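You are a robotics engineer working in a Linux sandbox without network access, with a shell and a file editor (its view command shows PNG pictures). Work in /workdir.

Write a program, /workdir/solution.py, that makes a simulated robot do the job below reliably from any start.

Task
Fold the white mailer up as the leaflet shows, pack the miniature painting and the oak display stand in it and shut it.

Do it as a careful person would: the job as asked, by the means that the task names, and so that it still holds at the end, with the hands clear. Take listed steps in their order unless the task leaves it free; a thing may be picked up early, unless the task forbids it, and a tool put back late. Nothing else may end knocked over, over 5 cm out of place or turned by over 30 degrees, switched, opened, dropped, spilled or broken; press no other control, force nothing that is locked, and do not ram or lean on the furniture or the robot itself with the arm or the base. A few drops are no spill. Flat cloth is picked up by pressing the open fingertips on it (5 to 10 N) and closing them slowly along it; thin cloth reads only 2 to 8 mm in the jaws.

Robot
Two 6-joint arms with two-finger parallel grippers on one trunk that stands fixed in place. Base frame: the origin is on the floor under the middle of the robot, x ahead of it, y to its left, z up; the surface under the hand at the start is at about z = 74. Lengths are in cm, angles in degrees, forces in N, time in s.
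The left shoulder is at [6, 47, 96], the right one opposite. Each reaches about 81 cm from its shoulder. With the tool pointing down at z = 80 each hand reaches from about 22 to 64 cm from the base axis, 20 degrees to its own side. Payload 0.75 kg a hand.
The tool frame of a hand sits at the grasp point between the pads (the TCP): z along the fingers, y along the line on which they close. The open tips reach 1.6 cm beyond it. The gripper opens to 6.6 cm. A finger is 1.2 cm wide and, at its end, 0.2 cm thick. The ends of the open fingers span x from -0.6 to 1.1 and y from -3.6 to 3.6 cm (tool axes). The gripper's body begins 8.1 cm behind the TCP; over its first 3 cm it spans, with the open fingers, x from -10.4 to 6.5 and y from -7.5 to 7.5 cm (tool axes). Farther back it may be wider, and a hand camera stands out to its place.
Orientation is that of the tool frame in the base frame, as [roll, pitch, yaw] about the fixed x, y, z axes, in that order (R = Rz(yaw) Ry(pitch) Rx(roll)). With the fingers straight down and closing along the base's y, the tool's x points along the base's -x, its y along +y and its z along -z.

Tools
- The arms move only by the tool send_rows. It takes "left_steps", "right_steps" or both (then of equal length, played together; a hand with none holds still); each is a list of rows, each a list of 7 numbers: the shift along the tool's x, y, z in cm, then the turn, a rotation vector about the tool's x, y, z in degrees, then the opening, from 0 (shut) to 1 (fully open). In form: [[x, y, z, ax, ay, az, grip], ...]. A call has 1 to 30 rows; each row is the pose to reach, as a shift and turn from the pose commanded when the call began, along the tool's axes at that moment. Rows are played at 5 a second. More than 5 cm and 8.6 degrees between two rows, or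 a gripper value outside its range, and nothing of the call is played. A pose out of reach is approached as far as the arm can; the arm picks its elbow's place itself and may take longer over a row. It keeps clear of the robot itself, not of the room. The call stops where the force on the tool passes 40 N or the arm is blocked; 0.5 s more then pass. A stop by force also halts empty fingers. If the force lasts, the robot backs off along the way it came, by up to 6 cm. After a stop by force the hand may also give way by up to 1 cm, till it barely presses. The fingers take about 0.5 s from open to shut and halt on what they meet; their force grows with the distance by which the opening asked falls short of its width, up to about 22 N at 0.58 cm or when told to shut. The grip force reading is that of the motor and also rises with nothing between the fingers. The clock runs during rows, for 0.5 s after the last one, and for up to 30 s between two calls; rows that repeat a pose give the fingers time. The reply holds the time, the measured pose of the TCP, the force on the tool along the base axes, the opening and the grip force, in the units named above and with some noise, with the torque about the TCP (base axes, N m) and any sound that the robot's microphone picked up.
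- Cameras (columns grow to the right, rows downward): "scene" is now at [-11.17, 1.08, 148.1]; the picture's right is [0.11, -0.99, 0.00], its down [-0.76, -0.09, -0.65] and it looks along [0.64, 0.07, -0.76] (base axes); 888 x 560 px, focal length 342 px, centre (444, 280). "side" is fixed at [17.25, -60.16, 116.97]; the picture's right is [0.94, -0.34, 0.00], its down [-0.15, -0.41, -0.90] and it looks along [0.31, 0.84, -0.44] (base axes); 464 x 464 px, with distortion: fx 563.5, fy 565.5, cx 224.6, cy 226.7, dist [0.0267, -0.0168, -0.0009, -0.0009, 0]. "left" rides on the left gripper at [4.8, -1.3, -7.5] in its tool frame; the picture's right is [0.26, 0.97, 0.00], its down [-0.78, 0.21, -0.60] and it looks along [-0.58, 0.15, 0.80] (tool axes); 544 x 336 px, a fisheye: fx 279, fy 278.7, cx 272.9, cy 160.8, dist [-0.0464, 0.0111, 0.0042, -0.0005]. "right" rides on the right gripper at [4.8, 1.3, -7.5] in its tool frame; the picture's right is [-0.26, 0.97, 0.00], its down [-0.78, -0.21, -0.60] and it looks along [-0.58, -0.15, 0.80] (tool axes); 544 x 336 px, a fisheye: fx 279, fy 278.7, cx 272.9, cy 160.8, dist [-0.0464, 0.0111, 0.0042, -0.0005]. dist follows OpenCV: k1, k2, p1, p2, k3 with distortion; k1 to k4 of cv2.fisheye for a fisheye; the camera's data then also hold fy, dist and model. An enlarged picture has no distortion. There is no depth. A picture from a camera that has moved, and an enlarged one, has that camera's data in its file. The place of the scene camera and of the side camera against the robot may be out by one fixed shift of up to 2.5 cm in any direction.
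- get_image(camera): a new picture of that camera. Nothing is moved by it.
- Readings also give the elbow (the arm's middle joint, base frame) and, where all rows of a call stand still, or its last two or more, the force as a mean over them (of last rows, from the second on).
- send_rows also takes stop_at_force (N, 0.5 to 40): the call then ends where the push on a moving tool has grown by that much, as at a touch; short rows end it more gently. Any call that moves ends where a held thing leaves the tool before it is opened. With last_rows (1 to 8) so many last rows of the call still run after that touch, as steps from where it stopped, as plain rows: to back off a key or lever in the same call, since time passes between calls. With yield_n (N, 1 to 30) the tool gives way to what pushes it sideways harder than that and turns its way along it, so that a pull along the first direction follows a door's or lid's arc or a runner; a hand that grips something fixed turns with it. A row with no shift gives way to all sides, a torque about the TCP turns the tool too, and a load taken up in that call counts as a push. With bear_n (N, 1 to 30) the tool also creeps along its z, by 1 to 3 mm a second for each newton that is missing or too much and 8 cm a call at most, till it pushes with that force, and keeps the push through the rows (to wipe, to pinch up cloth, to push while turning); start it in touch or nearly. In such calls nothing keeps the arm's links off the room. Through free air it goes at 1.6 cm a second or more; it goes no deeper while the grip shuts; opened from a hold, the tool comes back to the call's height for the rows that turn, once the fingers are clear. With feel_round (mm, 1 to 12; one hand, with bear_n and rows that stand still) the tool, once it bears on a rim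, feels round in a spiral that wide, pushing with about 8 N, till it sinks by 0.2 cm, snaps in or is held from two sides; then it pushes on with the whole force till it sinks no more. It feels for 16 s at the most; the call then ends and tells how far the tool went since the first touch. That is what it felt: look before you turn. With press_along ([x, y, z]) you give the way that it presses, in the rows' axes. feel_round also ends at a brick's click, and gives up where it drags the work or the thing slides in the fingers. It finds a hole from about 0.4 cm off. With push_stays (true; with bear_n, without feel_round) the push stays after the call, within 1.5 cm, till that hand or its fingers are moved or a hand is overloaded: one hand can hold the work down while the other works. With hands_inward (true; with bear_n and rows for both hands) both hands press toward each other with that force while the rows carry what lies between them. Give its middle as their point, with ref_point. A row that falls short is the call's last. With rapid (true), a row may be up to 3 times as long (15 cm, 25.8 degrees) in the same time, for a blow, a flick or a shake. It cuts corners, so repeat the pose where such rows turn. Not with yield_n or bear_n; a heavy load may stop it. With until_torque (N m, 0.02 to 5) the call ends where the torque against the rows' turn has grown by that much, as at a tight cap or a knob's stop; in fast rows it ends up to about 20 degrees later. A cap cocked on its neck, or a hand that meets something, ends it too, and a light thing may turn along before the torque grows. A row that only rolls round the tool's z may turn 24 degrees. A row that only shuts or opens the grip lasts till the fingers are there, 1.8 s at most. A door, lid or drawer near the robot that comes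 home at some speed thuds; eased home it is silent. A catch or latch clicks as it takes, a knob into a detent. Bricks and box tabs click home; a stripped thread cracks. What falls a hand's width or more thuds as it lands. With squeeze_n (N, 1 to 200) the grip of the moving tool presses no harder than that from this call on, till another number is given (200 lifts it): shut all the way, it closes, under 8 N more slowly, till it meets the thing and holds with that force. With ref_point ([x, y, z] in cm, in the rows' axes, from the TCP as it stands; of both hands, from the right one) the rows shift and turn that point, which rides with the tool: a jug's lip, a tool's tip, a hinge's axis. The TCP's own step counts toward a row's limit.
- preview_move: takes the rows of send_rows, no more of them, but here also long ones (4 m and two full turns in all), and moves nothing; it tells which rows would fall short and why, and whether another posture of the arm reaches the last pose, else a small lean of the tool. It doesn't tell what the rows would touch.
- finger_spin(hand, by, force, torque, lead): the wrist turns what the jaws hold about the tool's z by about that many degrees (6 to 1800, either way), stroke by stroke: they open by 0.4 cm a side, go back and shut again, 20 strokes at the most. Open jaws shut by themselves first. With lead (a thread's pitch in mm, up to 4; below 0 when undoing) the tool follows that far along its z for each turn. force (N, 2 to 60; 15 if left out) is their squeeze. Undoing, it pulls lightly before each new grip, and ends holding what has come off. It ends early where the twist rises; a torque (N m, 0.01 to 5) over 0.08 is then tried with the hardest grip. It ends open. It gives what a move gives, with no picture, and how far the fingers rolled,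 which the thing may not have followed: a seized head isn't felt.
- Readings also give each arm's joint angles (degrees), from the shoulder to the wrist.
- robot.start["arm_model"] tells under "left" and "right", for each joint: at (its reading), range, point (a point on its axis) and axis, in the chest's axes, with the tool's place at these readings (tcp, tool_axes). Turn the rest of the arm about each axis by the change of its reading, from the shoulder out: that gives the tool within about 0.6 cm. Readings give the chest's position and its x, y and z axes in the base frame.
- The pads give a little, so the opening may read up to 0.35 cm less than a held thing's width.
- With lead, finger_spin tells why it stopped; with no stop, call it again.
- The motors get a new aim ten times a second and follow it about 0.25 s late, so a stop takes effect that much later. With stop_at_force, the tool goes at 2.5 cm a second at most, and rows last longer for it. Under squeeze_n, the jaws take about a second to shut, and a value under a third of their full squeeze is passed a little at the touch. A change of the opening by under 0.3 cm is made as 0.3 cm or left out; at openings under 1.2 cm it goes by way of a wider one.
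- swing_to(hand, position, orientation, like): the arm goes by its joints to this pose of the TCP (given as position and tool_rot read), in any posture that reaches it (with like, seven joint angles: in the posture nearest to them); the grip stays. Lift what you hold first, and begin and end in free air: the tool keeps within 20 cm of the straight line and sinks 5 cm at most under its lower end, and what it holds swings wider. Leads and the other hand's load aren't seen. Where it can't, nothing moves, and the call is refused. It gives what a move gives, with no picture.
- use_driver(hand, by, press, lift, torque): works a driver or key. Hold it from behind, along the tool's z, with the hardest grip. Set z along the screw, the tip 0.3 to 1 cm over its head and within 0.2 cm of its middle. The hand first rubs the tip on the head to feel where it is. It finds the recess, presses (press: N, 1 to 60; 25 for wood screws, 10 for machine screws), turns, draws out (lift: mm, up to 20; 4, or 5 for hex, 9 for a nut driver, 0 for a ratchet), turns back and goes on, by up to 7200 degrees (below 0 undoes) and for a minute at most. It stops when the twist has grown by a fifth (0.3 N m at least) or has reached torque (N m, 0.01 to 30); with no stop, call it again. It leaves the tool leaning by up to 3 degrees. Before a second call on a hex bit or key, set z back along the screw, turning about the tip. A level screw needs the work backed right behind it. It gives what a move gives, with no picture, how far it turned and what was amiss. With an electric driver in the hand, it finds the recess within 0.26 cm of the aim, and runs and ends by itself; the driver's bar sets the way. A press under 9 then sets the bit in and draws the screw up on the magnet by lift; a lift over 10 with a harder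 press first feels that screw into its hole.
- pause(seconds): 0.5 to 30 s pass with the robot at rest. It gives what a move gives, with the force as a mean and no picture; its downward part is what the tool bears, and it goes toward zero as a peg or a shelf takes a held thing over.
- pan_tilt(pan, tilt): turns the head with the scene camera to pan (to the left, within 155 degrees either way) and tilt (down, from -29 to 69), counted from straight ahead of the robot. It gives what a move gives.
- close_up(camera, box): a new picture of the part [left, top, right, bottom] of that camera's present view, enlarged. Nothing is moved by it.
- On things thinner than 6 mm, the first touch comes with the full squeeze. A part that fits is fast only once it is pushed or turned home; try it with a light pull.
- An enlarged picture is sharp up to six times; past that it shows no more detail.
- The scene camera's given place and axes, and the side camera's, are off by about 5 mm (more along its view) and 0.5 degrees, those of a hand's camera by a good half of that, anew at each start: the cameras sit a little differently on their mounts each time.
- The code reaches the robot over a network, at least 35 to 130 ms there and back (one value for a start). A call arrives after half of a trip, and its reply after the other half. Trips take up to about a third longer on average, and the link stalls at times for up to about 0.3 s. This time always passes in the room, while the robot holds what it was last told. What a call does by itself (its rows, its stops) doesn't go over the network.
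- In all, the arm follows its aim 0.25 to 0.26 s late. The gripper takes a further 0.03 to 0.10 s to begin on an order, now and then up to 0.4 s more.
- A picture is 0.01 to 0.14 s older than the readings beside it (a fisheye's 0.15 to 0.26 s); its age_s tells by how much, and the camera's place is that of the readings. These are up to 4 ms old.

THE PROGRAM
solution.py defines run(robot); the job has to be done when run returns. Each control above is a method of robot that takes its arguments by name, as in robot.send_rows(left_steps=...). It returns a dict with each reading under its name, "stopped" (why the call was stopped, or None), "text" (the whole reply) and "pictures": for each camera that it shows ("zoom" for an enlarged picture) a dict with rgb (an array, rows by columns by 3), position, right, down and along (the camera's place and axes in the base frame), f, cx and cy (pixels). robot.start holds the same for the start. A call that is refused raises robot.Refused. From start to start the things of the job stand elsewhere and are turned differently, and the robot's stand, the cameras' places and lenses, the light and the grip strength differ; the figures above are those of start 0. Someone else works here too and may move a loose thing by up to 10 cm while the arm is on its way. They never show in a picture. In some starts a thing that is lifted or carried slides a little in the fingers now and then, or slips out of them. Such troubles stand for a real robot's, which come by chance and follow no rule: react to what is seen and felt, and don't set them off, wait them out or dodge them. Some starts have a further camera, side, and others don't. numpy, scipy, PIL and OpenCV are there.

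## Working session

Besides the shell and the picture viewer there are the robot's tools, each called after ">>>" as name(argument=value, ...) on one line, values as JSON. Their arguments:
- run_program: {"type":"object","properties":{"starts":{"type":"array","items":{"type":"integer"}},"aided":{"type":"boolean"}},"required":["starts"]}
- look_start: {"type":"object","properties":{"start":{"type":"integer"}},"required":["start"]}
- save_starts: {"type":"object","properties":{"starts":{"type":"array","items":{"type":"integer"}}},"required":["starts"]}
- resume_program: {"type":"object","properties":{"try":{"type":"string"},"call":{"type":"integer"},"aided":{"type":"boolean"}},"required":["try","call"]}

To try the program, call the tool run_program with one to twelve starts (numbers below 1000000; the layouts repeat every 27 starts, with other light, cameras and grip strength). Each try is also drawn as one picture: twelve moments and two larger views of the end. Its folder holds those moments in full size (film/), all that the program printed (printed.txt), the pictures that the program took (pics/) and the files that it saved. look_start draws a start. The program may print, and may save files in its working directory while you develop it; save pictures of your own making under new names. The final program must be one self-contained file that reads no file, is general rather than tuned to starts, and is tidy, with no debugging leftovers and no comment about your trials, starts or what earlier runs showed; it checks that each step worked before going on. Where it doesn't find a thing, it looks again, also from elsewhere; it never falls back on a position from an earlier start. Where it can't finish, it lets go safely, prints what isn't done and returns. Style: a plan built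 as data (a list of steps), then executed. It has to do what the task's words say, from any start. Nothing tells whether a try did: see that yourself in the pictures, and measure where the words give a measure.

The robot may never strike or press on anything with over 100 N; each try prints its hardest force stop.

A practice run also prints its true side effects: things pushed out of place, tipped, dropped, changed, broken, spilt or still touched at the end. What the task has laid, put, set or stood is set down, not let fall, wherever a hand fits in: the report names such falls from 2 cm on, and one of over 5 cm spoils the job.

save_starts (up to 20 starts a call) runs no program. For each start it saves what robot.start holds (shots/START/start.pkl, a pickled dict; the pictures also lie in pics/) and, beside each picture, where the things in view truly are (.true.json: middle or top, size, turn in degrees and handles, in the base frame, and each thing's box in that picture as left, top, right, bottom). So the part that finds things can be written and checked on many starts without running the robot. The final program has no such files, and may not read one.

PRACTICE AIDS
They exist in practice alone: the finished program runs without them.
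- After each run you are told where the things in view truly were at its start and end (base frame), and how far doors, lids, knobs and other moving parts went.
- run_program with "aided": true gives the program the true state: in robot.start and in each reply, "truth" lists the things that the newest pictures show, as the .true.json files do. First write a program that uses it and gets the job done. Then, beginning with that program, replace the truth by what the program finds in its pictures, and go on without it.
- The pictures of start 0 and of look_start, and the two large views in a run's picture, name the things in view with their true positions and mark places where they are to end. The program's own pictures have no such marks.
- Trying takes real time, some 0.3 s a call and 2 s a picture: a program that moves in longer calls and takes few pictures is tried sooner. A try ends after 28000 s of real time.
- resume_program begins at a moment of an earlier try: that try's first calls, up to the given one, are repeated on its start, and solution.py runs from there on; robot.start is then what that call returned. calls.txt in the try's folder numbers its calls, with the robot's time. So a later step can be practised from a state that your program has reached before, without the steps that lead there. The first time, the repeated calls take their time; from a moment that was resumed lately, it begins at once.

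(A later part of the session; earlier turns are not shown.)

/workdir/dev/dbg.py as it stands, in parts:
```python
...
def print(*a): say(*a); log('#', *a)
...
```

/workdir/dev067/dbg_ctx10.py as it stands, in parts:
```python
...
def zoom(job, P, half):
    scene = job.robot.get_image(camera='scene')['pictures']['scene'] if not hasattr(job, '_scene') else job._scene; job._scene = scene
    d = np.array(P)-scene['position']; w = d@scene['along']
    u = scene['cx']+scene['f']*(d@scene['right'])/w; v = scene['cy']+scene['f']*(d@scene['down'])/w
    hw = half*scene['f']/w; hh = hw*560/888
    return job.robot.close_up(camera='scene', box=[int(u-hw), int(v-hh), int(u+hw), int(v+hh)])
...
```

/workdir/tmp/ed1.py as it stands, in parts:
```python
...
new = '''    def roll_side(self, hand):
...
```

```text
truly, at the start (base frame, cm): white mailer middle [32.0, 18.6, 74.1], turned -113.0 degrees; miniature painting middle [31.8, 50.0, 74.9], turned 41.0 degrees; white mailer inside top [32.3, 18.5, 74.3], turned -113.0 degrees; oak display stand middle [44.6, -12.9, 74.8], turned 137.0 degrees; white mailer right wall top middle [25.9, 4.3, 74.1], turned to 0.0 degrees (shut 90.0, open 0.0); white mailer right inner wall middle [24.7, 1.3, 74.1], turned to 0.0 degrees (shut 90.0, open 0.0); white mailer right outer wall middle [27.2, 7.3, 74.1], turned to -0.0 degrees (shut 90.0, open 0.0); white mailer right back ear middle [35.3, 4.8, 74.1], turned to 0.0 degrees (shut 90.0, open 0.0); white mailer right front ear middle [19.7, 11.3, 74.1], turned to -0.0 degrees (shut 90.0, open 0.0); white mailer right lid wing middle [43.7, 2.4, 74.1], turned to 0.0 degrees (shut 90.0, open 0.0); white mailer back wall middle [39.9, 15.3, 74.1], turned to -0.0 degrees (shut 90.0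, open 0.0); white mailer left inner wall middle [39.3, 36.0, 74.1], turned to 0.0 degrees (shut 90.0, open 0.0); white mailer left wall top middle [38.0, 33.0, 74.1], turned to 0.0 degrees (shut 90.0, open 0.0); white mailer front wall middle [24.1, 22.0, 74.1], turned to 0.0 degrees (shut 90.0, open 0.0); white mailer left outer wall middle [36.7, 30.0, 74.1], turned to -0.0 degrees (shut 90.0, open 0.0); white mailer lid middle [47.7, 12.0, 74.1], turned to -0.0 degrees (shut 90.0, open 0.0)
truly, at the end (base frame, cm): white mailer middle [38.3, 4.0, 74.1], turned -87.0 degrees; miniature painting middle [38.6, 7.1, 75.2], turned -177.0 degrees; white mailer inside top [38.7, 4.0, 74.3], turned -87.0 degrees; oak display stand middle [39.3, 0.7, 75.1], turned -178.0 degrees; white mailer left wall top middle [37.9, 13.0, 80.1], turned to 80.0 degrees (shut 90.0, open 0.0); white mailer left outer wall middle [37.9, 13.3, 77.1], turned to 89.6 degrees (shut 90.0, open 0.0); white mailer left inner wall middle [37.9, 12.6, 77.3], turned to 99.2 degrees (shut 90.0, open 0.0); white mailer left front ear middle [34.7, 12.9, 77.0], turned to 89.5 degrees (shut 90.0, open 0.0); paint rag middle [48.6, -49.8, 92.3], its own corners [[48.4, -51.4, 91.4], [41.8, -59.9, 91.1], [35.6, -44.0, 91.6], [59.3, -41.1, 91.3]], 49% lying open; white mailer left lid wing middle [38.0, 12.0, 77.7], turned to 95.7 degrees (shut 90.0, open 0.0); white mailer left back ear middle [41.0, 13.2, 76.9], turned to 89.5 degrees (shut 90.0, open 0.0); white mailer right wall top middle [38.7, -5.0, 80.1], turned to 81.5 degrees (shut 90.0, open 0.0); white mailer right outer wall middle [38.8, -5.3, 77.1], turned to 89.6 degrees (shut 90.0, open 0.0); white mailer right front ear middle [35.5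, -5.1, 77.0], turned to 89.5 degrees (shut 90.0, open 0.0); white mailer right inner wall middle [38.7, -4.6, 77.3], turned to 97.7 degrees (shut 90.0, open 0.0); white mailer right lid wing middle [38.7, -4.0, 77.7], turned to 95.6 degrees (shut 90.0, open 0.0)
truly, parts that move: white mailer right wall top turns from 90 (shut) to 0 (open) degrees: 0 at the start, -0.3 to 98 on the way, 81.5 at the end; white mailer right inner wall turns from 90 (shut) to 0 (open) degrees: 0 at the start, 0 to 108.3 on the way, 97.7 at the end; white mailer right outer wall turns from 90 (shut) to 0 (open) degrees: -0 at the start, -0.1 to 90.4 on the way, 89.6 at the end; white mailer right back ear turns from 90 (shut) to 0 (open) degrees: 0 at the start, -1.2 to 134 on the way, 89.5 at the end; white mailer right front ear turns from 90 (shut) to 0 (open) degrees: -0 at the start, -6.2 to 137.6 on the way, 89.5 at the end; white mailer right lid wing turns from 90 (shut) to 0 (open) degrees: 0 at the start, 0 to 159.7 on the way, 95.6 at the end; white mailer back wall turns from 90 (shut) to 0 (open) degrees: -0 at the start, -0.1 to 137.4 on the way, 91.2 at the end; white mailer left inner wall turns from 90 (shut) to 0 (open) degrees: 0 at the start, 0 to 109.9 on the way, 99.2 at the end
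The mailer is folded, packed and shut.

start 496: the program ran to its end; ended at 1333 s after 655 calls; force stops 0; side effects: none; picture: runs/071_start496/film.png
truly, at the start (base frame, cm): white mailer middle [30.6, 15.4, 74.1], turned -78.0 degrees; miniature painting middle [52.3, 40.7, 74.9], turned 147.0 degrees; white mailer inside top [31.0, 15.5, 74.3], turned -78.0 degrees; oak display stand middle [42.1, -11.6, 74.8], turned -146.0 degrees; white mailer left back ear middle [36.5, 28.4, 74.1], turned to 0.0 degrees (shut 90.0, open 0.0); white mailer left wall top middle [27.4, 30.7, 74.1], turned to 0.0 degrees (shut 90.0, open 0.0); white mailer left inner wall middle [26.7, 33.8, 74.1], turned to 0.0 degrees (shut 90.0, open 0.0); white mailer left outer wall middle [28.1, 27.4, 74.1], turned to -0.0 degrees (shut 90.0, open 0.0); white mailer left lid wing middle [45.2, 29.1, 74.1], turned to 0.0 degrees (shut 90.0, open 0.0); white mailer right front ear middle [24.7, 2.4, 74.1], turned to -0.0 degrees (shut 90.0, open 0.0); white mailer right wall top middle [33.8, 0.2, 74.1], turned to 0.0 degrees (shut 90.0, open 0.0); white mailer right outer wall middle [33.1, 3.4, 74.1], turned to -0.0 degrees (shut 90.0, open 0.0); white mailer right inner wall middle [34.5, -3.0, 74.1], turned to 0.0 degrees (shut 90.0, open 0.0); white mailer left front ear middle [19.9, 24.9, 74.1], turned to -0.0 degrees (shut 90.0, open 0.0); white mailer back wall middle [39.0, 17.2, 74.1], turned to -0.0 degrees (shut 90.0, open 0.0); white mailer right back ear middle [41.3, 5.9, 74.1], turned to 0.0 degrees (shut 90.0, open 0.0)
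truly, at the end (base frame, cm): white mailer middle [38.9, 2.9, 74.1], turned -88.0 degrees; miniature painting middle [38.9, 6.0, 75.2], turned 2.0 degrees; white mailer inside top [39.3, 3.0, 74.3], turned -88.0 degrees; oak display stand middle [39.9, -0.6, 75.1], turned 2.0 degrees; white mailer left wall top middle [38.5, 12.0, 80.1], turned to 79.3 degrees (shut 90.0, open 0.0); white mailer left lid wing middle [38.3, 10.9, 81.5], turned to 95.0 degrees (shut 90.0, open 0.0); paint rag middle [48.6, -49.8, 92.3], its own corners [[48.4, -51.4, 91.4], [41.9, -59.9, 91.1], [35.6, -43.9, 91.6], [59.3, -41.1, 91.3]], 49% lying open; white mailer right wall top middle [39.2, -6.1, 80.1], turned to 79.7 degrees (shut 90.0, open 0.0); white mailer right lid wing middle [38.9, -5.0, 81.5], turned to 96.1 degrees (shut 90.0, open 0.0); white mailer left outer wall middle [38.5, 12.3, 77.1], turned to 89.6 degrees (shut 90.0, open 0.0); white mailer left front ear middle [35.4, 11.8, 76.9], turned to 89.5 degrees (shut 90.0, open 0.0); white mailer left inner wall middle [38.6, 11.6, 77.3], turned to 99.9 degrees (shut 90.0, open 0.0); white mailer left back ear middle [41.7, 12.1, 76.9], turned to 89.5 degrees (shut 90.0, open 0.0); white mailer right outer wall middle [39.2, -6.4, 77.1], turned to 89.6 degrees (shut 90.0, open 0.0); white mailer right front ear middle [36.0, -6.2, 76.9], turned to 89.5 degrees (shut 90.0, open 0.0); white mailer right inner wall middle [39.2, -5.7, 77.3], turned to 99.5 degrees (shut 90.0, open 0.0)
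truly, parts that move: white mailer left back ear turns from 90 (shut) to 0 (open) degrees: 0 at the start, -7.6 to 139.2 on the way, 89.5 at the end; white mailer left wall top turns from 90 (shut) to 0 (open) degrees: 0 at the start, -0.1 to 93 on the way, 79.3 at the end; white mailer left inner wall turns from 90 (shut) to 0 (open) degrees: 0 at the start, 0 to 108.3 on the way, 99.9 at the end; white mailer left outer wall turns from 90 (shut) to 0 (open) degrees: -0 at the start, -0.1 to 90.4 on the way, 89.6 at the end; white mailer left lid wing turns from 90 (shut) to 0 (open) degrees: 0 at the start, -23.3 to 159 on the way, 95 at the end; white mailer right front ear turns from 90 (shut) to 0 (open) degrees: -0 at the start, -6.7 to 143.7 on the way, 89.5 at the end; white mailer right wall top turns from 90 (shut) to 0 (open) degrees: 0 at the start, -0.2 to 98 on the way, 79.7 at the end; white mailer right outer wall turns from 90 (shut) to 0 (open) degrees: -0 at the start, -0.1 to 90.4 on the way, 89.6 at the end
Try 1 to shut the lid: the lid stays 0.7 cm open
The mailer is folded, packed and shut.

start 524: the program ran to its end; ended at 1651 s after 883 calls; force stops 0; side effects: none; picture: runs/071_start524/film.png
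truly, at the start (base frame, cm): white mailer middle [34.4, 13.0, 74.1], turned -123.0 degrees; miniature painting middle [30.2, 41.9, 74.9], turned -149.0 degrees; white mailer inside top [34.8, 12.7, 74.3], turned -123.0 degrees; oak display stand middle [39.5, -19.4, 74.8], turned -147.0 degrees; white mailer left inner wall middle [44.7, 28.7, 74.1], turned to 0.0 degrees (shut 90.0, open 0.0); white mailer right back ear middle [35.3, -1.3, 74.1], turned to 0.0 degrees (shut 90.0, open 0.0); white mailer left wall top middle [42.9, 26.0, 74.1], turned to 0.0 degrees (shut 90.0, open 0.0); white mailer right lid wing middle [43.2, -5.1, 74.1], turned to 0.0 degrees (shut 90.0, open 0.0); white mailer right outer wall middle [27.7, 2.6, 74.1], turned to -0.0 degrees (shut 90.0, open 0.0); white mailer right wall top middle [26.0, -0.1, 74.1], turned to 0.0 degrees (shut 90.0, open 0.0); white mailer right inner wall middle [24.2, -2.8, 74.1], turned to 0.0 degrees (shut 90.0, open 0.0); white mailer left outer wall middle [41.1, 23.3, 74.1], turned to -0.0 degrees (shut 90.0, open 0.0); white mailer left front ear middle [33.6, 27.2, 74.1], turned to -0.0 degrees (shut 90.0, open 0.0); white mailer back wall middle [41.7, 8.3, 74.1], turned to -0.0 degrees (shut 90.0, open 0.0); white mailer lid middle [48.7, 3.7, 74.1], turned to -0.0 degrees (shut 90.0, open 0.0); white mailer left back ear middle [47.8, 18.0, 74.1], turned to 0.0 degrees (shut 90.0, open 0.0)
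truly, at the end (base frame, cm): white mailer middle [37.3, 3.3, 74.1], turned -90.0 degrees; miniature painting middle [37.8, 6.3, 75.2], turned 0.0 degrees; white mailer inside top [37.7, 3.3, 74.3], turned -90.0 degrees; oak display stand middle [38.2, 0.4, 75.1], turned 1.0 degrees; white mailer left wall top middle [37.3, 12.4, 80.1], turned to 79.7 degrees (shut 90.0, open 0.0); white mailer left outer wall middle [37.3, 12.7, 77.1], turned to 89.6 degrees (shut 90.0, open 0.0); white mailer left front ear middle [34.1, 12.3, 77.0], turned to 89.5 degrees (shut 90.0, open 0.0); white mailer left inner wall middle [37.3, 12.0, 77.3], turned to 99.5 degrees (shut 90.0, open 0.0); white mailer right wall top middle [37.4, -5.7, 80.1], turned to 80.4 degrees (shut 90.0, open 0.0); white mailer left lid wing middle [37.4, 11.4, 77.7], turned to 95.0 degrees (shut 90.0, open 0.0); white mailer left back ear middle [40.4, 12.4, 76.9], turned to 89.5 degrees (shut 90.0, open 0.0); white mailer right outer wall middle [37.4, -6.0, 77.1], turned to 89.6 degrees (shut 90.0, open 0.0); white mailer right front ear middle [34.2, -5.7, 77.0], turned to 89.5 degrees (shut 90.0, open 0.0); white mailer right inner wall middle [37.4, -5.3, 77.3], turned to 98.8 degrees (shut 90.0, open 0.0); white mailer right back ear middle [40.5, -5.7, 76.9], turned to 89.5 degrees (shut 90.0, open 0.0); white mailer right lid wing middle [37.4, -4.6, 77.7], turned to 96.8 degrees (shut 90.0, open 0.0)
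truly, parts that move: white mailer left inner wall turns from 90 (shut) to 0 (open) degrees: 0 at the start, 0 to 108.1 on the way, 99.5 at the end; white mailer right back ear turns from 90 (shut) to 0 (open) degrees: 0 at the start, -1.2 to 136.7 on the way, 89.5 at the end; white mailer left wall top turns from 90 (shut) to 0 (open) degrees: 0 at the start, -0.1 to 98 on the way, 79.7 at the end; white mailer right lid wing turns from 90 (shut) to 0 (open) degrees: 0 at the start, 0 to 161.5 on the way, 96.8 at the end; white mailer right outer wall turns from 90 (shut) to 0 (open) degrees: -0 at the start, -0 to 90.4 on the way, 89.6 at the end; white mailer right wall top turns from 90 (shut) to 0 (open) degrees: 0 at the start, -0.2 to 98.1 on the way, 80.4 at the end; white mailer right inner wall turns from 90 (shut) to 0 (open) degrees: 0 at the start, 0 to 108.5 on the way, 98.8 at the end; white mailer left outer wall turns from 90 (shut) to 0 (open) degrees: -0 at the start, -0 to 90.4 on the way, 89.6 at the end
Try 1 to raise the front wall: the front is at 50 degrees
Try 1 to fold and lock the left side: the mailer is not where it was
Try 2 to fold and lock the left side: the front and back walls do not stand upright
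The mailer is folded, packed and shut.

start 552: the program ran to its end; ended at 1473 s after 757 calls; force stops 0; side effects: none; picture: runs/071_start552/film.png
truly, at the start (base frame, cm): white mailer middle [30.0, 8.8, 74.1], turned -118.0 degrees; miniature painting middle [54.8, 36.7, 74.9], turned -46.0 degrees; white mailer inside top [30.4, 8.6, 74.3], turned -118.0 degrees; oak display stand middle [26.8, -19.8, 74.8], turned -9.0 degrees; white mailer left inner wall middle [38.8, 25.4, 74.1], turned to 0.0 degrees (shut 90.0, open 0.0); white mailer right back ear middle [32.1, -5.3, 74.1], turned to 0.0 degrees (shut 90.0, open 0.0); white mailer right lid wing middle [40.3, -8.4, 74.1], turned to 0.0 degrees (shut 90.0, open 0.0); white mailer left wall top middle [37.3, 22.6, 74.1], turned to 0.0 degrees (shut 90.0, open 0.0); white mailer right outer wall middle [24.3, -2.1, 74.1], turned to -0.0 degrees (shut 90.0, open 0.0); white mailer right wall top middle [22.7, -5.0, 74.1], turned to 0.0 degrees (shut 90.0, open 0.0); white mailer right inner wall middle [21.2, -7.8, 74.1], turned to 0.0 degrees (shut 90.0, open 0.0); white mailer back wall middle [37.6, 4.8, 74.1], turned to -0.0 degrees (shut 90.0, open 0.0); white mailer lid middle [45.1, 0.8, 74.1], turned to -0.0 degrees (shut 90.0, open 0.0); white mailer left outer wall middle [35.8, 19.7, 74.1], turned to -0.0 degrees (shut 90.0, open 0.0); white mailer left front ear middle [27.9, 22.9, 74.1], turned to -0.0 degrees (shut 90.0, open 0.0); white mailer left back ear middle [42.9, 15.0, 74.1], turned to 0.0 degrees (shut 90.0, open 0.0)
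truly, at the end (base frame, cm): white mailer middle [38.3, 3.4, 74.1], turned -91.0 degrees; miniature painting middle [38.8, 6.1, 75.2], turned -1.0 degrees; white mailer inside top [38.7, 3.4, 74.3], turned -91.0 degrees; oak display stand middle [39.4, -0.1, 75.1], turned 0.0 degrees; white mailer left wall top middle [38.4, 12.4, 80.1], turned to 79.7 degrees (shut 90.0, open 0.0); white mailer left outer wall middle [38.4, 12.7, 77.1], turned to 89.6 degrees (shut 90.0, open 0.0); white mailer left front ear middle [35.2, 12.4, 77.0], turned to 89.5 degrees (shut 90.0, open 0.0); white mailer left inner wall middle [38.4, 12.0, 77.3], turned to 99.5 degrees (shut 90.0, open 0.0); white mailer left lid wing middle [38.4, 11.3, 77.7], turned to 95.9 degrees (shut 90.0, open 0.0); white mailer left back ear middle [41.5, 12.3, 76.9], turned to 89.5 degrees (shut 90.0, open 0.0); white mailer right wall top middle [38.2, -5.7, 80.1], turned to 80.9 degrees (shut 90.0, open 0.0); white mailer right outer wall middle [38.2, -6.0, 77.1], turned to 89.6 degrees (shut 90.0, open 0.0); white mailer right front ear middle [35.0, -5.6, 77.0], turned to 89.5 degrees (shut 90.0, open 0.0); white mailer right inner wall middle [38.2, -5.3, 77.3], turned to 98.3 degrees (shut 90.0, open 0.0); white mailer right back ear middle [41.3, -5.7, 76.9], turned to 89.5 degrees (shut 90.0, open 0.0); white mailer right lid wing middle [38.3, -4.6, 77.7], turned to 95.8 degrees (shut 90.0, open 0.0)
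truly, parts that move: white mailer left inner wall turns from 90 (shut) to 0 (open) degrees: 0 at the start, 0 to 110.7 on the way, 99.5 at the end; white mailer right back ear turns from 90 (shut) to 0 (open) degrees: 0 at the start, -1.3 to 139 on the way, 89.5 at the end; white mailer right lid wing turns from 90 (shut) to 0 (open) degrees: 0 at the start, -0.2 to 160 on the way, 95.8 at the end; white mailer left wall top turns from 90 (shut) to 0 (open) degrees: 0 at the start, -0.3 to 97.7 on the way, 79.7 at the end; white mailer right outer wall turns from 90 (shut) to 0 (open) degrees: -0 at the start, -0.1 to 90.4 on the way, 89.6 at the end; white mailer right wall top turns from 90 (shut) to 0 (open) degrees: 0 at the start, -0.2 to 98.1 on the way, 80.9 at the end; white mailer right inner wall turns from 90 (shut) to 0 (open) degrees: 0 at the start, 0 to 107.5 on the way, 98.3 at the end; white mailer back wall turns from 90 (shut) to 0 (open) degrees: -0 at the start, -0 to 139.6 on the way, 91.2 at the end
Try 1 to fold and lock the left side: the front and back walls do not stay upright
Try 2 to fold and lock the left side: the left outer is at 73 degrees
The mailer is folded, packed and shut.

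start 580: the program ran to its end; ended at 1381 s after 691 calls; force stops 0; side effects: none; picture: runs/071_start580/film.png
truly, at the start (base frame, cm): white mailer middle [30.0, 16.8, 74.1], turned -113.0 degrees; miniature painting middle [43.8, 50.1, 74.9], turned -126.0 degrees; white mailer inside top [30.4, 16.6, 74.3], turned -113.0 degrees; oak display stand middle [30.2, -13.3, 74.8], turned -117.0 degrees; white mailer right back ear middle [33.3, 2.9, 74.1], turned to 0.0 degrees (shut 90.0, open 0.0); white mailer right wall top middle [23.9, 2.5, 74.1], turned to 0.0 degrees (shut 90.0, open 0.0); white mailer right outer wall middle [25.2, 5.5, 74.1], turned to -0.0 degrees (shut 90.0, open 0.0); white mailer right inner wall middle [22.6, -0.5, 74.1], turned to 0.0 degrees (shut 90.0, open 0.0); white mailer right lid wing middle [41.7, 0.5, 74.1], turned to 0.0 degrees (shut 90.0, open 0.0); white mailer right front ear middle [17.7, 9.6, 74.1], turned to -0.0 degrees (shut 90.0, open 0.0); white mailer back wall middle [38.0, 13.4, 74.1], turned to -0.0 degrees (shut 90.0, open 0.0); white mailer left front ear middle [26.8, 30.7, 74.1], turned to -0.0 degrees (shut 90.0, open 0.0); white mailer lid middle [45.7, 10.0, 74.1], turned to -0.0 degrees (shut 90.0, open 0.0); white mailer left inner wall middle [37.5, 34.1, 74.1], turned to 0.0 degrees (shut 90.0, open 0.0); white mailer front wall middle [22.2, 20.2, 74.1], turned to 0.0 degrees (shut 90.0, open 0.0); white mailer left wall top middle [36.2, 31.1, 74.1], turned to 0.0 degrees (shut 90.0, open 0.0)
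truly, at the end (base frame, cm): white mailer middle [38.9, 4.2, 74.1], turned -87.0 degrees; miniature painting middle [39.1, 6.8, 75.2], turned -177.0 degrees; white mailer inside top [39.3, 4.2, 74.3], turned -87.0 degrees; oak display stand middle [39.8, 0.8, 75.1], turned -177.0 degrees; white mailer left wall top middle [38.4, 13.2, 80.1], turned to 82.4 degrees (shut 90.0, open 0.0); white mailer left outer wall middle [38.4, 13.5, 77.1], turned to 89.6 degrees (shut 90.0, open 0.0); white mailer left inner wall middle [38.4, 12.8, 77.2], turned to 96.8 degrees (shut 90.0, open 0.0); white mailer left front ear middle [35.2, 13.0, 77.0], turned to 89.5 degrees (shut 90.0, open 0.0); white mailer left back ear middle [41.5, 13.3, 76.9], turned to 89.5 degrees (shut 90.0, open 0.0); white mailer left lid wing middle [38.5, 12.1, 77.7], turned to 96.7 degrees (shut 90.0, open 0.0); white mailer right wall top middle [39.3, -4.9, 80.1], turned to 80.8 degrees (shut 90.0, open 0.0); white mailer right outer wall middle [39.3, -5.2, 77.1], turned to 89.6 degrees (shut 90.0, open 0.0); white mailer right front ear middle [36.1, -5.0, 77.0], turned to 89.5 degrees (shut 90.0, open 0.0); white mailer right inner wall middle [39.3, -4.5, 77.3], turned to 98.4 degrees (shut 90.0, open 0.0); white mailer right lid wing middle [39.3, -3.8, 77.7], turned to 96.2 degrees (shut 90.0, open 0.0); white mailer right back ear middle [42.4, -4.7, 76.9], turned to 89.5 degrees (shut 90.0, open 0.0)
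truly, parts that move: white mailer right back ear turns from 90 (shut) to 0 (open) degrees: 0 at the start, -1.3 to 134.7 on the way, 89.5 at the end; white mailer right wall top turns from 90 (shut) to 0 (open) degrees: 0 at the start, -0.2 to 98.1 on the way, 80.8 at the end; white mailer right outer wall turns from 90 (shut) to 0 (open) degrees: -0 at the start, -0.1 to 90.4 on the way, 89.6 at the end; white mailer right inner wall turns from 90 (shut) to 0 (open) degrees: 0 at the start, 0 to 107.7 on the way, 98.4 at the end; white mailer right lid wing turns from 90 (shut) to 0 (open) degrees: 0 at the start, 0 to 160.7 on the way, 96.2 at the end; white mailer right front ear turns from 90 (shut) to 0 (open) degrees: -0 at the start, -5.7 to 142.5 on the way, 89.5 at the end; white mailer back wall turns from 90 (shut) to 0 (open) degrees: -0 at the start, -0.1 to 138.2 on the way, 91.2 at the end; white mailer left front ear turns from 90 (shut) to 0 (open) degrees: -0 at the start, -5.7 to 140.4 on the way, 89.5 at the end
Try 1 to pack the stand: the oak display stand is not where it was
The mailer is folded, packed and shut.

start 609: the program ran to its end; ended at 1283 s after 638 calls; force stops 0; side effects: none; picture: runs/071_start609/film.png
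truly, at the start (base frame, cm): white mailer middle [30.6, 12.6, 74.1], turned -104.0 degrees; miniature painting middle [35.2, 47.1, 74.9], turned 132.0 degrees; white mailer inside top [31.0, 12.5, 74.3], turned -104.0 degrees; oak display stand middle [38.4, -13.4, 74.8], turned -101.0 degrees; white mailer left inner wall middle [35.0, 30.9, 74.1], turned to 0.0 degrees (shut 90.0, open 0.0); white mailer left wall top middle [34.3, 27.8, 74.1], turned to 0.0 degrees (shut 90.0, open 0.0); white mailer left outer wall middle [33.5, 24.6, 74.1], turned to -0.0 degrees (shut 90.0, open 0.0); white mailer left back ear middle [41.5, 21.8, 74.1], turned to 0.0 degrees (shut 90.0, open 0.0); white mailer left front ear middle [25.1, 25.8, 74.1], turned to -0.0 degrees (shut 90.0, open 0.0); white mailer right outer wall middle [27.7, 0.7, 74.1], turned to -0.0 degrees (shut 90.0, open 0.0); white mailer right wall top middle [26.9, -2.5, 74.1], turned to 0.0 degrees (shut 90.0, open 0.0); white mailer right inner wall middle [26.2, -5.7, 74.1], turned to 0.0 degrees (shut 90.0, open 0.0); white mailer right back ear middle [36.1, -0.5, 74.1], turned to 0.0 degrees (shut 90.0, open 0.0); white mailer right front ear middle [19.6, 3.4, 74.1], turned to -0.0 degrees (shut 90.0, open 0.0); white mailer left lid wing middle [49.7, 18.6, 74.1], turned to 0.0 degrees (shut 90.0, open 0.0); white mailer back wall middle [39.0, 10.6, 74.1], turned to -0.0 degrees (shut 90.0, open 0.0)
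truly, at the end (base frame, cm): white mailer middle [38.2, 3.8, 74.1], turned -86.0 degrees; miniature painting middle [38.4, 6.4, 75.2], turned 4.0 degrees; white mailer inside top [38.6, 3.8, 74.3], turned -86.0 degrees; oak display stand middle [39.4, 0.5, 75.1], turned -175.0 degrees; white mailer left wall top middle [37.5, 12.8, 80.1], turned to 79.6 degrees (shut 90.0, open 0.0); white mailer left outer wall middle [37.4, 13.1, 77.1], turned to 89.6 degrees (shut 90.0, open 0.0); white mailer left inner wall middle [37.5, 12.4, 77.3], turned to 99.6 degrees (shut 90.0, open 0.0); white mailer left back ear middle [40.6, 13.0, 76.9], turned to 89.5 degrees (shut 90.0, open 0.0); white mailer left front ear middle [34.3, 12.5, 77.0], turned to 89.5 degrees (shut 90.0, open 0.0); white mailer left lid wing middle [37.6, 11.7, 77.7], turned to 97.3 degrees (shut 90.0, open 0.0); white mailer right wall top middle [38.8, -5.2, 80.1], turned to 80.3 degrees (shut 90.0, open 0.0); white mailer right front ear middle [35.7, -5.5, 77.0], turned to 89.5 degrees (shut 90.0, open 0.0); white mailer right outer wall middle [38.9, -5.6, 77.1], turned to 89.6 degrees (shut 90.0, open 0.0); white mailer right inner wall middle [38.8, -4.9, 77.3], turned to 99.0 degrees (shut 90.0, open 0.0); white mailer right lid wing middle [38.8, -4.2, 77.7], turned to 96.4 degrees (shut 90.0, open 0.0); white mailer right back ear middle [41.9, -5.0, 76.9], turned to 89.5 degrees (shut 90.0, open 0.0)
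truly, parts that move: white mailer left inner wall turns from 90 (shut) to 0 (open) degrees: 0 at the start, 0 to 109.5 on the way, 99.6 at the end; white mailer left wall top turns from 90 (shut) to 0 (open) degrees: 0 at the start, -0.1 to 96.9 on the way, 79.6 at the end; white mailer left outer wall turns from 90 (shut) to 0 (open) degrees: -0 at the start, -0.1 to 90.4 on the way, 89.6 at the end; white mailer left back ear turns from 90 (shut) to 0 (open) degrees: 0 at the start, -5.7 to 138.1 on the way, 89.5 at the end; white mailer left front ear turns from 90 (shut) to 0 (open) degrees: -0 at the start, -5.2 to 143.4 on the way, 89.5 at the end; white mailer right outer wall turns from 90 (shut) to 0 (open) degrees: -0 at the start, -0 to 90.4 on the way, 89.6 at the end; white mailer right wall top turns from 90 (shut) to 0 (open) degrees: 0 at the start, -0.2 to 97.8 on the way, 80.3 at the end; white mailer right inner wall turns from 90 (shut) to 0 (open) degrees: 0 at the start, 0 to 108 on the way, 99 at the end
The mailer is folded, packed and shut.
```

```bash
cd /workdir
ls runs/071_start496 runs/071_start496/film; ls runs/071_start496/pics | tail -5; cat runs/071_start496/printed.txt; tail -45 runs/071_start496/calls.txt | cut -c1-200
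```

```text
runs/071_start496:
calls.txt
film
film.png
pics
printed.txt
solution.py

runs/071_start496/film:
00_0s.png
01_32s.png
02_81s.png
03_121s.png
04_198s.png
05_277s.png
06_456s.png
07_631s.png
08_793s.png
09_927s.png
10_1146s.png
11_1333s.png
673_zoom.png
678_right.json
678_right.png
715_zoom.json
715_zoom.png
Try 1 to shut the lid: the lid stays 0.7 cm open
The mailer is folded, packed and shut.
611 1253.0 s send_rows
612 1254.6 s send_rows
613 1259.2 s send_rows
614 1259.4 s close_up
615 1261.3 s swing_to
616 1262.1 s swing_to
617 1264.5 s send_rows
618 1265.6 s pause
619 1265.8 s get_image
620 1267.5 s send_rows
621 1269.0 s send_rows
622 1274.7 s send_rows
623 1276.9 s send_rows
624 1278.7 s send_rows
625 1281.2 s send_rows
626 1282.0 s swing_to
627 1282.9 s swing_to
628 1284.6 s send_rows
629 1285.5 s swing_to
630 1286.3 s swing_to
631 1287.7 s send_rows
632 1288.6 s swing_to
633 1289.4 s swing_to
634 1290.2 s send_rows
635 1291.5 s send_rows
636 1293.4 s send_rows
637 1294.8 s send_rows
638 1296.0 s send_rows
639 1297.1 s send_rows
640 1298.2 s send_rows
641 1299.1 s send_rows
642 1314.7 s pause
643 1316.2 s send_rows
644 1318.2 s send_rows
645 1319.5 s send_rows
646 1320.9 s send_rows
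647 1321.7 s send_rows
648 1323.0 s send_rows
649 1324.5 s swing_to
650 1325.7 s send_rows
651 1327.2 s send_rows
652 1328.0 s send_rows
653 1330.2 s send_rows
654 1332.4 s swing_to
655 1332.5 s close_up
```

View /workdir/runs/071_start496/film.png

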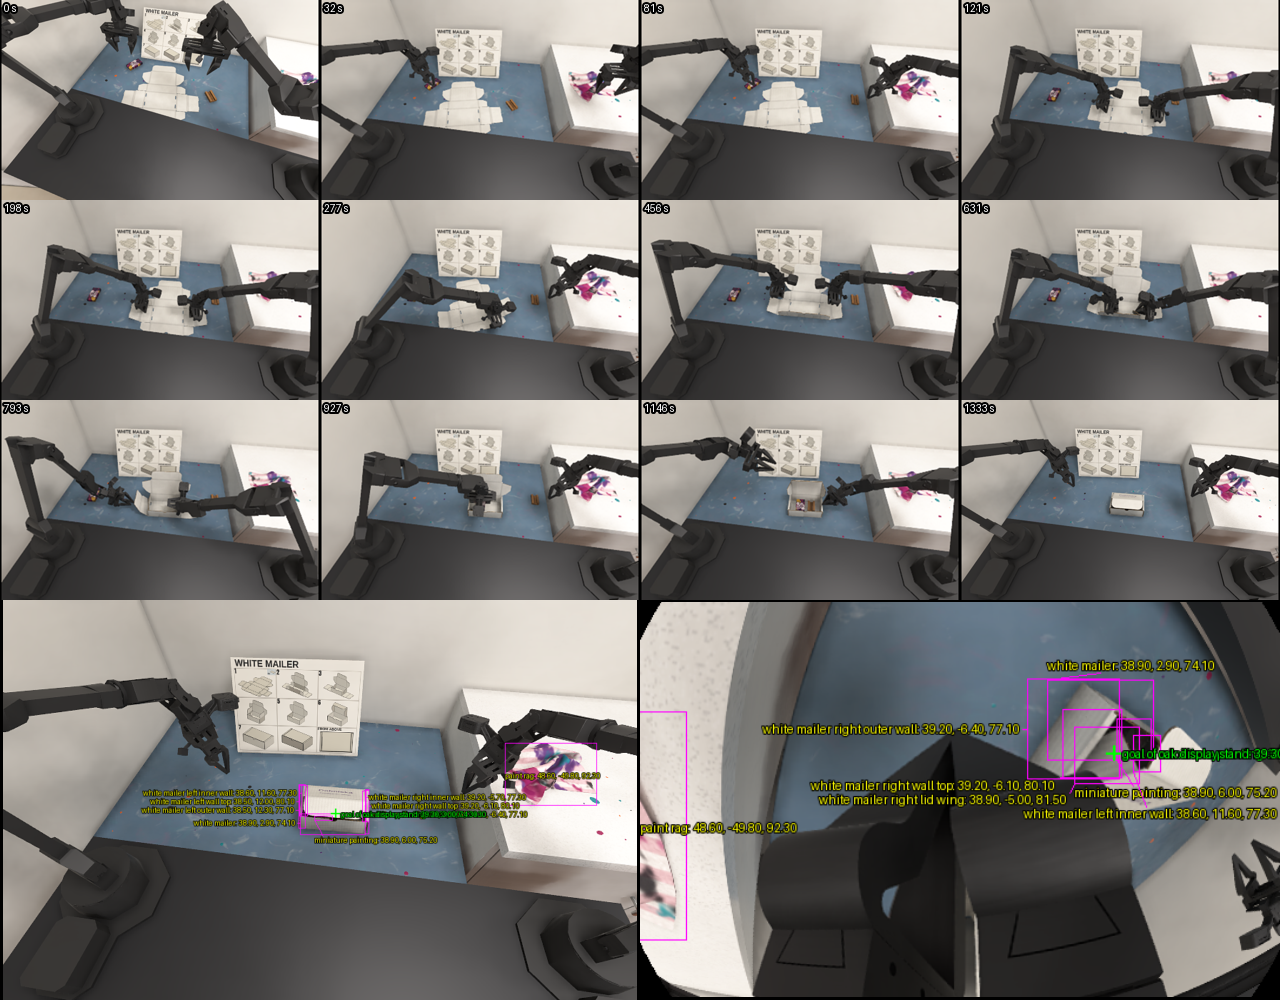

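```bash
cd /workdir && ls runs/071_start496/pics | grep png | tail -6; python3 - <<'E'
from PIL import Image
import glob
ims=[]
for s in (496,328,356,384,412,440,468,524,552,580,609):
    f=sorted(glob.glob(f'runs/071_start{s}/pics/*zoom.png'))
    if s==496: ims.append(Image.open(f[-2]))
    ims.append(Image.open(f[-1]))
print(ims[0].size)
W,H=400,330
sheet=Image.new('RGB',(W*4,H*3))
for i,im in enumerate(ims):
    w,h=im.size
    c=im.crop((w//2-200,h//2-150,w//2+200,h//2+180))
    sheet.paste(c,((i%4)*W,(i//4)*H))
sheet.save('tmp/ends071.png')
E
```

```text
637_left.png
653_zoom.png
658_right.png
673_zoom.png
678_right.png
715_zoom.png
(888, 560)
```

View /workdir/tmp/ends071.png

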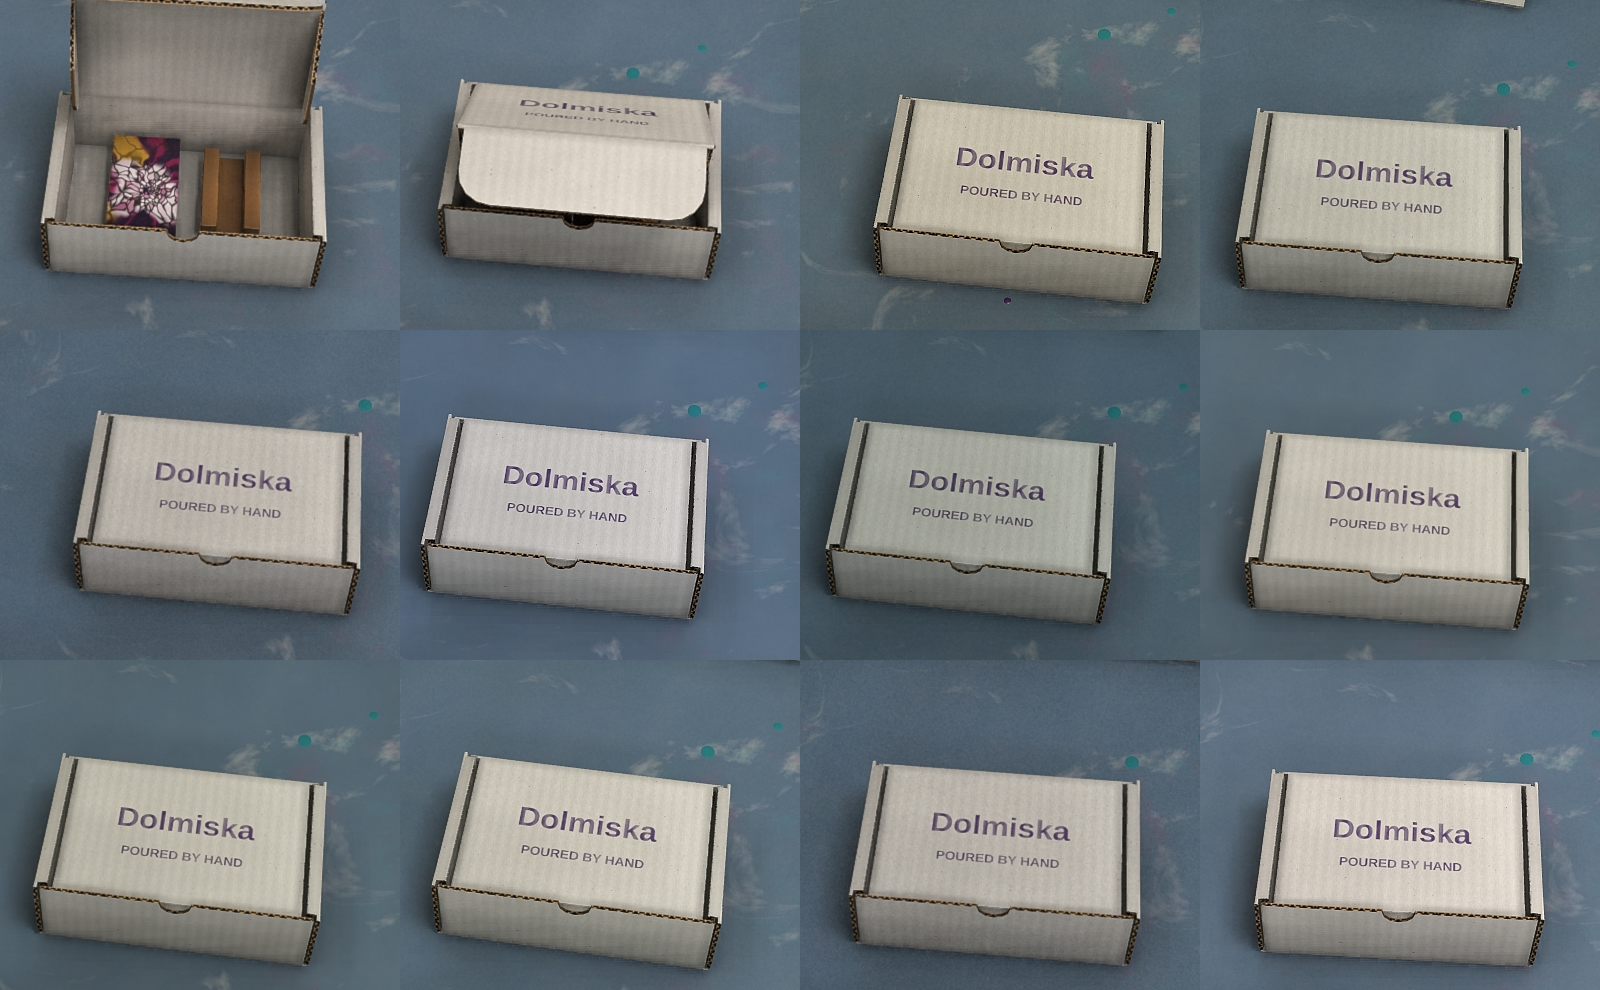

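```bash
cd /workdir && for s in 328 356 384 412 440 468 496 524 552 580 609; do echo -n "$s: "; tail -48 runs/071_start$s/calls.txt | awk '{printf "%s ", ($4=="send_rows"?"r":($4=="swing_to"?"S":($4=="pause"?"p":($4=="get_image"?"I":"Z"))))}'; echo; done; cat dev/dbg.py
```

```text
328: Z S S r p I r r p r r r r r r p r r r r Z S S r p I r r r r r r S S r r r r r r r r r p r r r Z 
356: r r Z S S r p I r r p r r r r r r p r r r r Z S S r p I r r r r r r r r r r r r r r r p r r r Z 
384: Z S S r p I r r p r r r r r r p r r r r Z S S r p I r r r r r r S S r r r r r r r r r p r r r Z 
412: r r Z S S r p I r r p r r r r r r p r r r r Z S S r p I r r r r r r r r r r r r r r r p r r r Z 
440: r Z S S r p I Z r r p r r r r r r p r r r r Z S S r p I r r r r r r r r r r r r r r r p r r r Z 
468: Z S S r p I r r p r r r r r r p r r r r Z S S r p I r r r r r r S S r r r r r r r r r p r r r Z 
496: r p r r r r Z S S r p I r r r r r r S S r S S r S S r r r r r r r r p r r r r r r S r r r r S Z 
524: r r Z S S r p I r r p r r r r r r p r r r r Z S S r p I r r r r r r r r r r r r r r r p r r r Z 
552: Z S S r p I r r p r r r r r r p r r r r Z S S r p I r r r r r r S S r r r r r r r r r p r r r Z 
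580: r r Z S S r p I r r p r r r r r r p r r r r Z S S r p I r r r r r r r r r r r r r r r p r r r Z 
609: r r Z S S r p I r r p r r r r r r p r r r r Z S S r p I r r r r r r r r r r r r r r r p r r r Z 


# ---- debugging aids (never in the final file)
import pickle, builtins, sys, traceback
say = builtins.print
def log(*a):
    with open('log.txt', 'a') as f: say(*a, file=f)
def print(*a): say(*a); log('#', *a)
np.set_printoptions(precision=2, suppress=True, linewidth=200)
def vec(v, n=2): return ','.join(f'{c:.{n}f}' for c in v)
def abbr(name): return ''.join({'left': 'L', 'right': 'R', 'front': 'f', 'back': 'b', 'ear': 'E', 'outer': 'out', 'inner': 'in', 'wing': 'W'}.get(w, w) for w in name.split())
TRUE, SHOWN, ITEMS = {}, {}, {}
def absorb(reply):
    for t in reply.get('truth', []):
        if t['name'] == 'white mailer': TRUE.update(x=t['centre'][0], y=t['centre'][1], yaw=t['yaw'], tilt=t['tilt'])
        elif 'now' in t: TRUE[t['name'][13:].replace('wall top', 'top').replace(' wall', '').replace('lid wing', 'wing').replace(' flap', '')] = t['now']
        elif t['name'] in ('miniature painting', 'oak display stand'): ITEMS[t['name']] = t
def brief():
    out = []
    if 'x' in TRUE:
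        b = np.array([TRUE['x'], TRUE['y'], TRUE['yaw']/5, TRUE['tilt']/3])
        if np.abs(b-SHOWN.get('box', 99)).max() > 0.19: SHOWN['box'] = b; out.append(f"box {TRUE['x']},{TRUE['y']},{TRUE['yaw']:.0f}"+(f" tilt{TRUE['tilt']}" if TRUE['tilt'] else ''))
    out += [f'{abbr(k)}={v:.0f}' for k, v in sorted(TRUE.items()) if k in PANELS and abs(v-SHOWN.get(k, 0)) > 1.5 and not SHOWN.update({k: v})]
    for k, t in ITEMS.items():
        b = np.array([*t['centre'], t['yaw']/10, t['tilt']/10])
        if np.abs(b-SHOWN.get(k, 999)).max() > 0.15: SHOWN[k] = b; out.append(f"{k.split()[-1]} {vec(t['centre'], 1)},{t['yaw']:.0f}"+(f" tilt{t['tilt']}" if t['tilt'] else ''))
    return ' '.join(out)
def wrap(cls, name):
    def deco(f):
        old = getattr(cls, name); setattr(cls, name, lambda self, *a, **k: f(old, self, *a, **k))
    return deco
def caller():
    f = sys._getframe(2); names = []
    while f and len(names) < 2:
        if f.f_code.co_name not in ('<lambda>', '_', 'travel', 'move', '<dictcomp>', 'run', 'carry_out'): names.append(f.f_code.co_name+(f':{f.f_lineno-f.f_code.co_firstlineno}' if not names else ''))
        f = f.f_back
    return '<'.join(names[:1])
@wrap(Rig, 'call')
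def _(old, self, control, **k):
    r = old(self, control, **k); absorb(r)
    notes = [l[:170] for l in r.get('text', '').split('\n') if 'heard' in l or 'stopped in' in l or 'out of reach' in l or 'left the tool' in l]
    if notes or r.get('stopped'): log('  !', control, notes or r['stopped'][:170])
    if r.get('pictures') and control in ('get_image', 'close_up'): self.shots = getattr(self, 'shots', 0)+1
    return r
def hands(job, names):
    out = []
    for h in names:
        a = job.arms[h]; n = a.now(); B, o = (job.axes, job.origin) if job.state else (np.eye(3), np.zeros(3))
        out.append(f"{h[0]} {vec((n.tip(a.aim.side)-o)@B)}{f' o{n.tip(-a.aim.side)[2]-o[2]:.2f}' if a.aim.side else ''} m{vec(a.miss(a.aim)@B, 1)} gap{a.gap} g{a.squeeze:.0f} F{vec(a.reading('contact_force')@B, 0)}")
    return ' | '.join(out)
@wrap(Rig, 'move')
def _(old, self, ways, **k):
    who = caller()
    try: old(self, ways, **k)
    finally: log(f"{self.last['time']:.0f}", who, hands(self, ways), brief())
@wrap(Rig, 'wait')
def _(old, self, seconds):
    old(self, seconds)
    if seconds > 1: log('  wait', brief())
LAST = {}
@wrap(Shape, 'snap')
def _(old, self, *a):
    LAST['fit'] = f = old(self, *a); LAST['best'] = max(f.hits, LAST.get('best', 0))
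    if f.hits == LAST['best']: LAST['top'] = (f.hits, f.share, [f.state.get(k, 0) for k in CAMERA])
    return f
@wrap(Eyes, 'look')
def _(old, self, camera, creases={}, *a):
    LAST['best'] = 0; ok = old(self, camera, creases, *a); hits, share, err = LAST['top']
    log(f"  look#{self.shots} {camera} {'ok' if ok else 'NO'} {hits} {share:.2f} err {vec(err)} at {vec([self.state[k] for k in PLACE])}"
        + (f" off {vec([self.state[k]-TRUE[k] for k in PLACE], 1)}" if 'x' in TRUE else ''),
        *(f"{abbr(k)}={self.state.get(k, 0):.0f}/{TRUE.get(k, np.nan):.0f}" for k in creases))
    return ok
@wrap(Eyes, 'picture')
def _(old, self, camera, *a):
    p = old(self, camera, *a)
    SHOTS[self.shots] = dict(camera=camera, state=dict(self.state), true=dict(TRUE), items=dict(ITEMS), job=snapshot(self), last={k: v for k, v in self.last.items() if k not in ('pictures', 'text', 'truth')})
    return p
@wrap(Eyes, 'touched')
def _(old, self, hand, height):
    a = self.arms[hand]; z = a.now().tip(a.aim.side)[2]; old(self, hand, height); log(f'  touched {hand} {z-TABLE:.2f} -> {a.now().tip(a.aim.side)[2]-TABLE:.2f}')
@wrap(Job, 'slide')
def _(old, self, thing):
    v = old(self, thing); log(f'  slide#{self.shots} {v:.2f}'); return v
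@wrap(Eyes, 'find_mount')
def _(old, self, hand):
    old(self, hand); log('  mount', hand, LAST['fit'].hits, self.mounts[hand][:3])
@wrap(Eyes, 'spot')
def _(old, self, thing, camera, near=None):
    st = old(self, thing, camera, near); t = ITEMS.get(thing.name)
    log(f'  spot#{self.shots} {thing.name.split()[-1]} {camera}', st and f"{vec([st[k] for k in PLACE])} {LAST['fit'].hits} {LAST['fit'].share:.2f}", t and f"true {vec(t['centre'], 1)},{t['yaw']:.0f}")
    return st
SHOTS, CKPT = {}, {}
def snapshot(job):
    return pickle.dumps(({k: v for k, v in job.__dict__.items() if k not in ('robot', 'last', 'arms', 'scene', 'load')},
                         job.scene and {k: v for k, v in job.scene.items() if k != 'rgb'},
                         {h: {k: (v.__dict__ if k == 'aim' else v) for k, v in a.__dict__.items() if k != 'rig'} for h, a in job.arms.items()}))
def restore(job, raw):
    own, scene, arms = pickle.loads(raw); job.__dict__.update(own); job.scene = scene and {**scene, 'rgb': np.zeros((560, 888, 3))}
    for h, d in arms.items(): job.arms[h].__dict__.update({**d, 'aim': Aim(**d['aim'])})
def run(robot):
    job = Job(robot); first = 0; absorb(robot.start)
    if robot.start['time'] > 0.05:
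        t = max(k for k in SAVED if k < robot.start['time']+3); first, raw = SAVED[t]; restore(job, raw); job.shots = 0
        CKPT.update({k: v for k, v in SAVED.items() if k <= t}); log('resumed', t, robot.start['time'])
        if abs(t-robot.start['time']) > 5:
            for a in job.arms.values(): a.aim = a.now(); a.command = (*a.read(), a.gap/OPEN)
            job.anchor(); job.survey([n for n in PANELS if n in (*PLAN[first].also, *PLAN[first].goal)])
    try:
        for i, step in list(enumerate(PLAN))[first:globals().get('UNTIL')]:
            job.wait(0.5); CKPT[round(job.last['time'], 1)] = (i, snapshot(job)); pickle.dump(CKPT, open('ckpt.pkl', 'wb')); log('==', i, step.what, f"t={job.last['time']:.0f}")
            if not carry_out(job, step):
                print('Not done:', i, step.what); break
        else:
            print('All done.'); job.wait(0.5); CKPT[round(job.last['time'], 1)] = (i+1, snapshot(job))
        if job.state: job.picture('scene', None, 20)
    except Exception:
        print(traceback.format_exc()[-900:])
    finally:
        pickle.dump(SHOTS, open('shots.pkl', 'wb')); pickle.dump(CKPT, open('ckpt.pkl', 'wb'))
        log('end', ' '.join(f'{abbr(k)}={v:.0f}' for k, v in TRUE.items()))
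```

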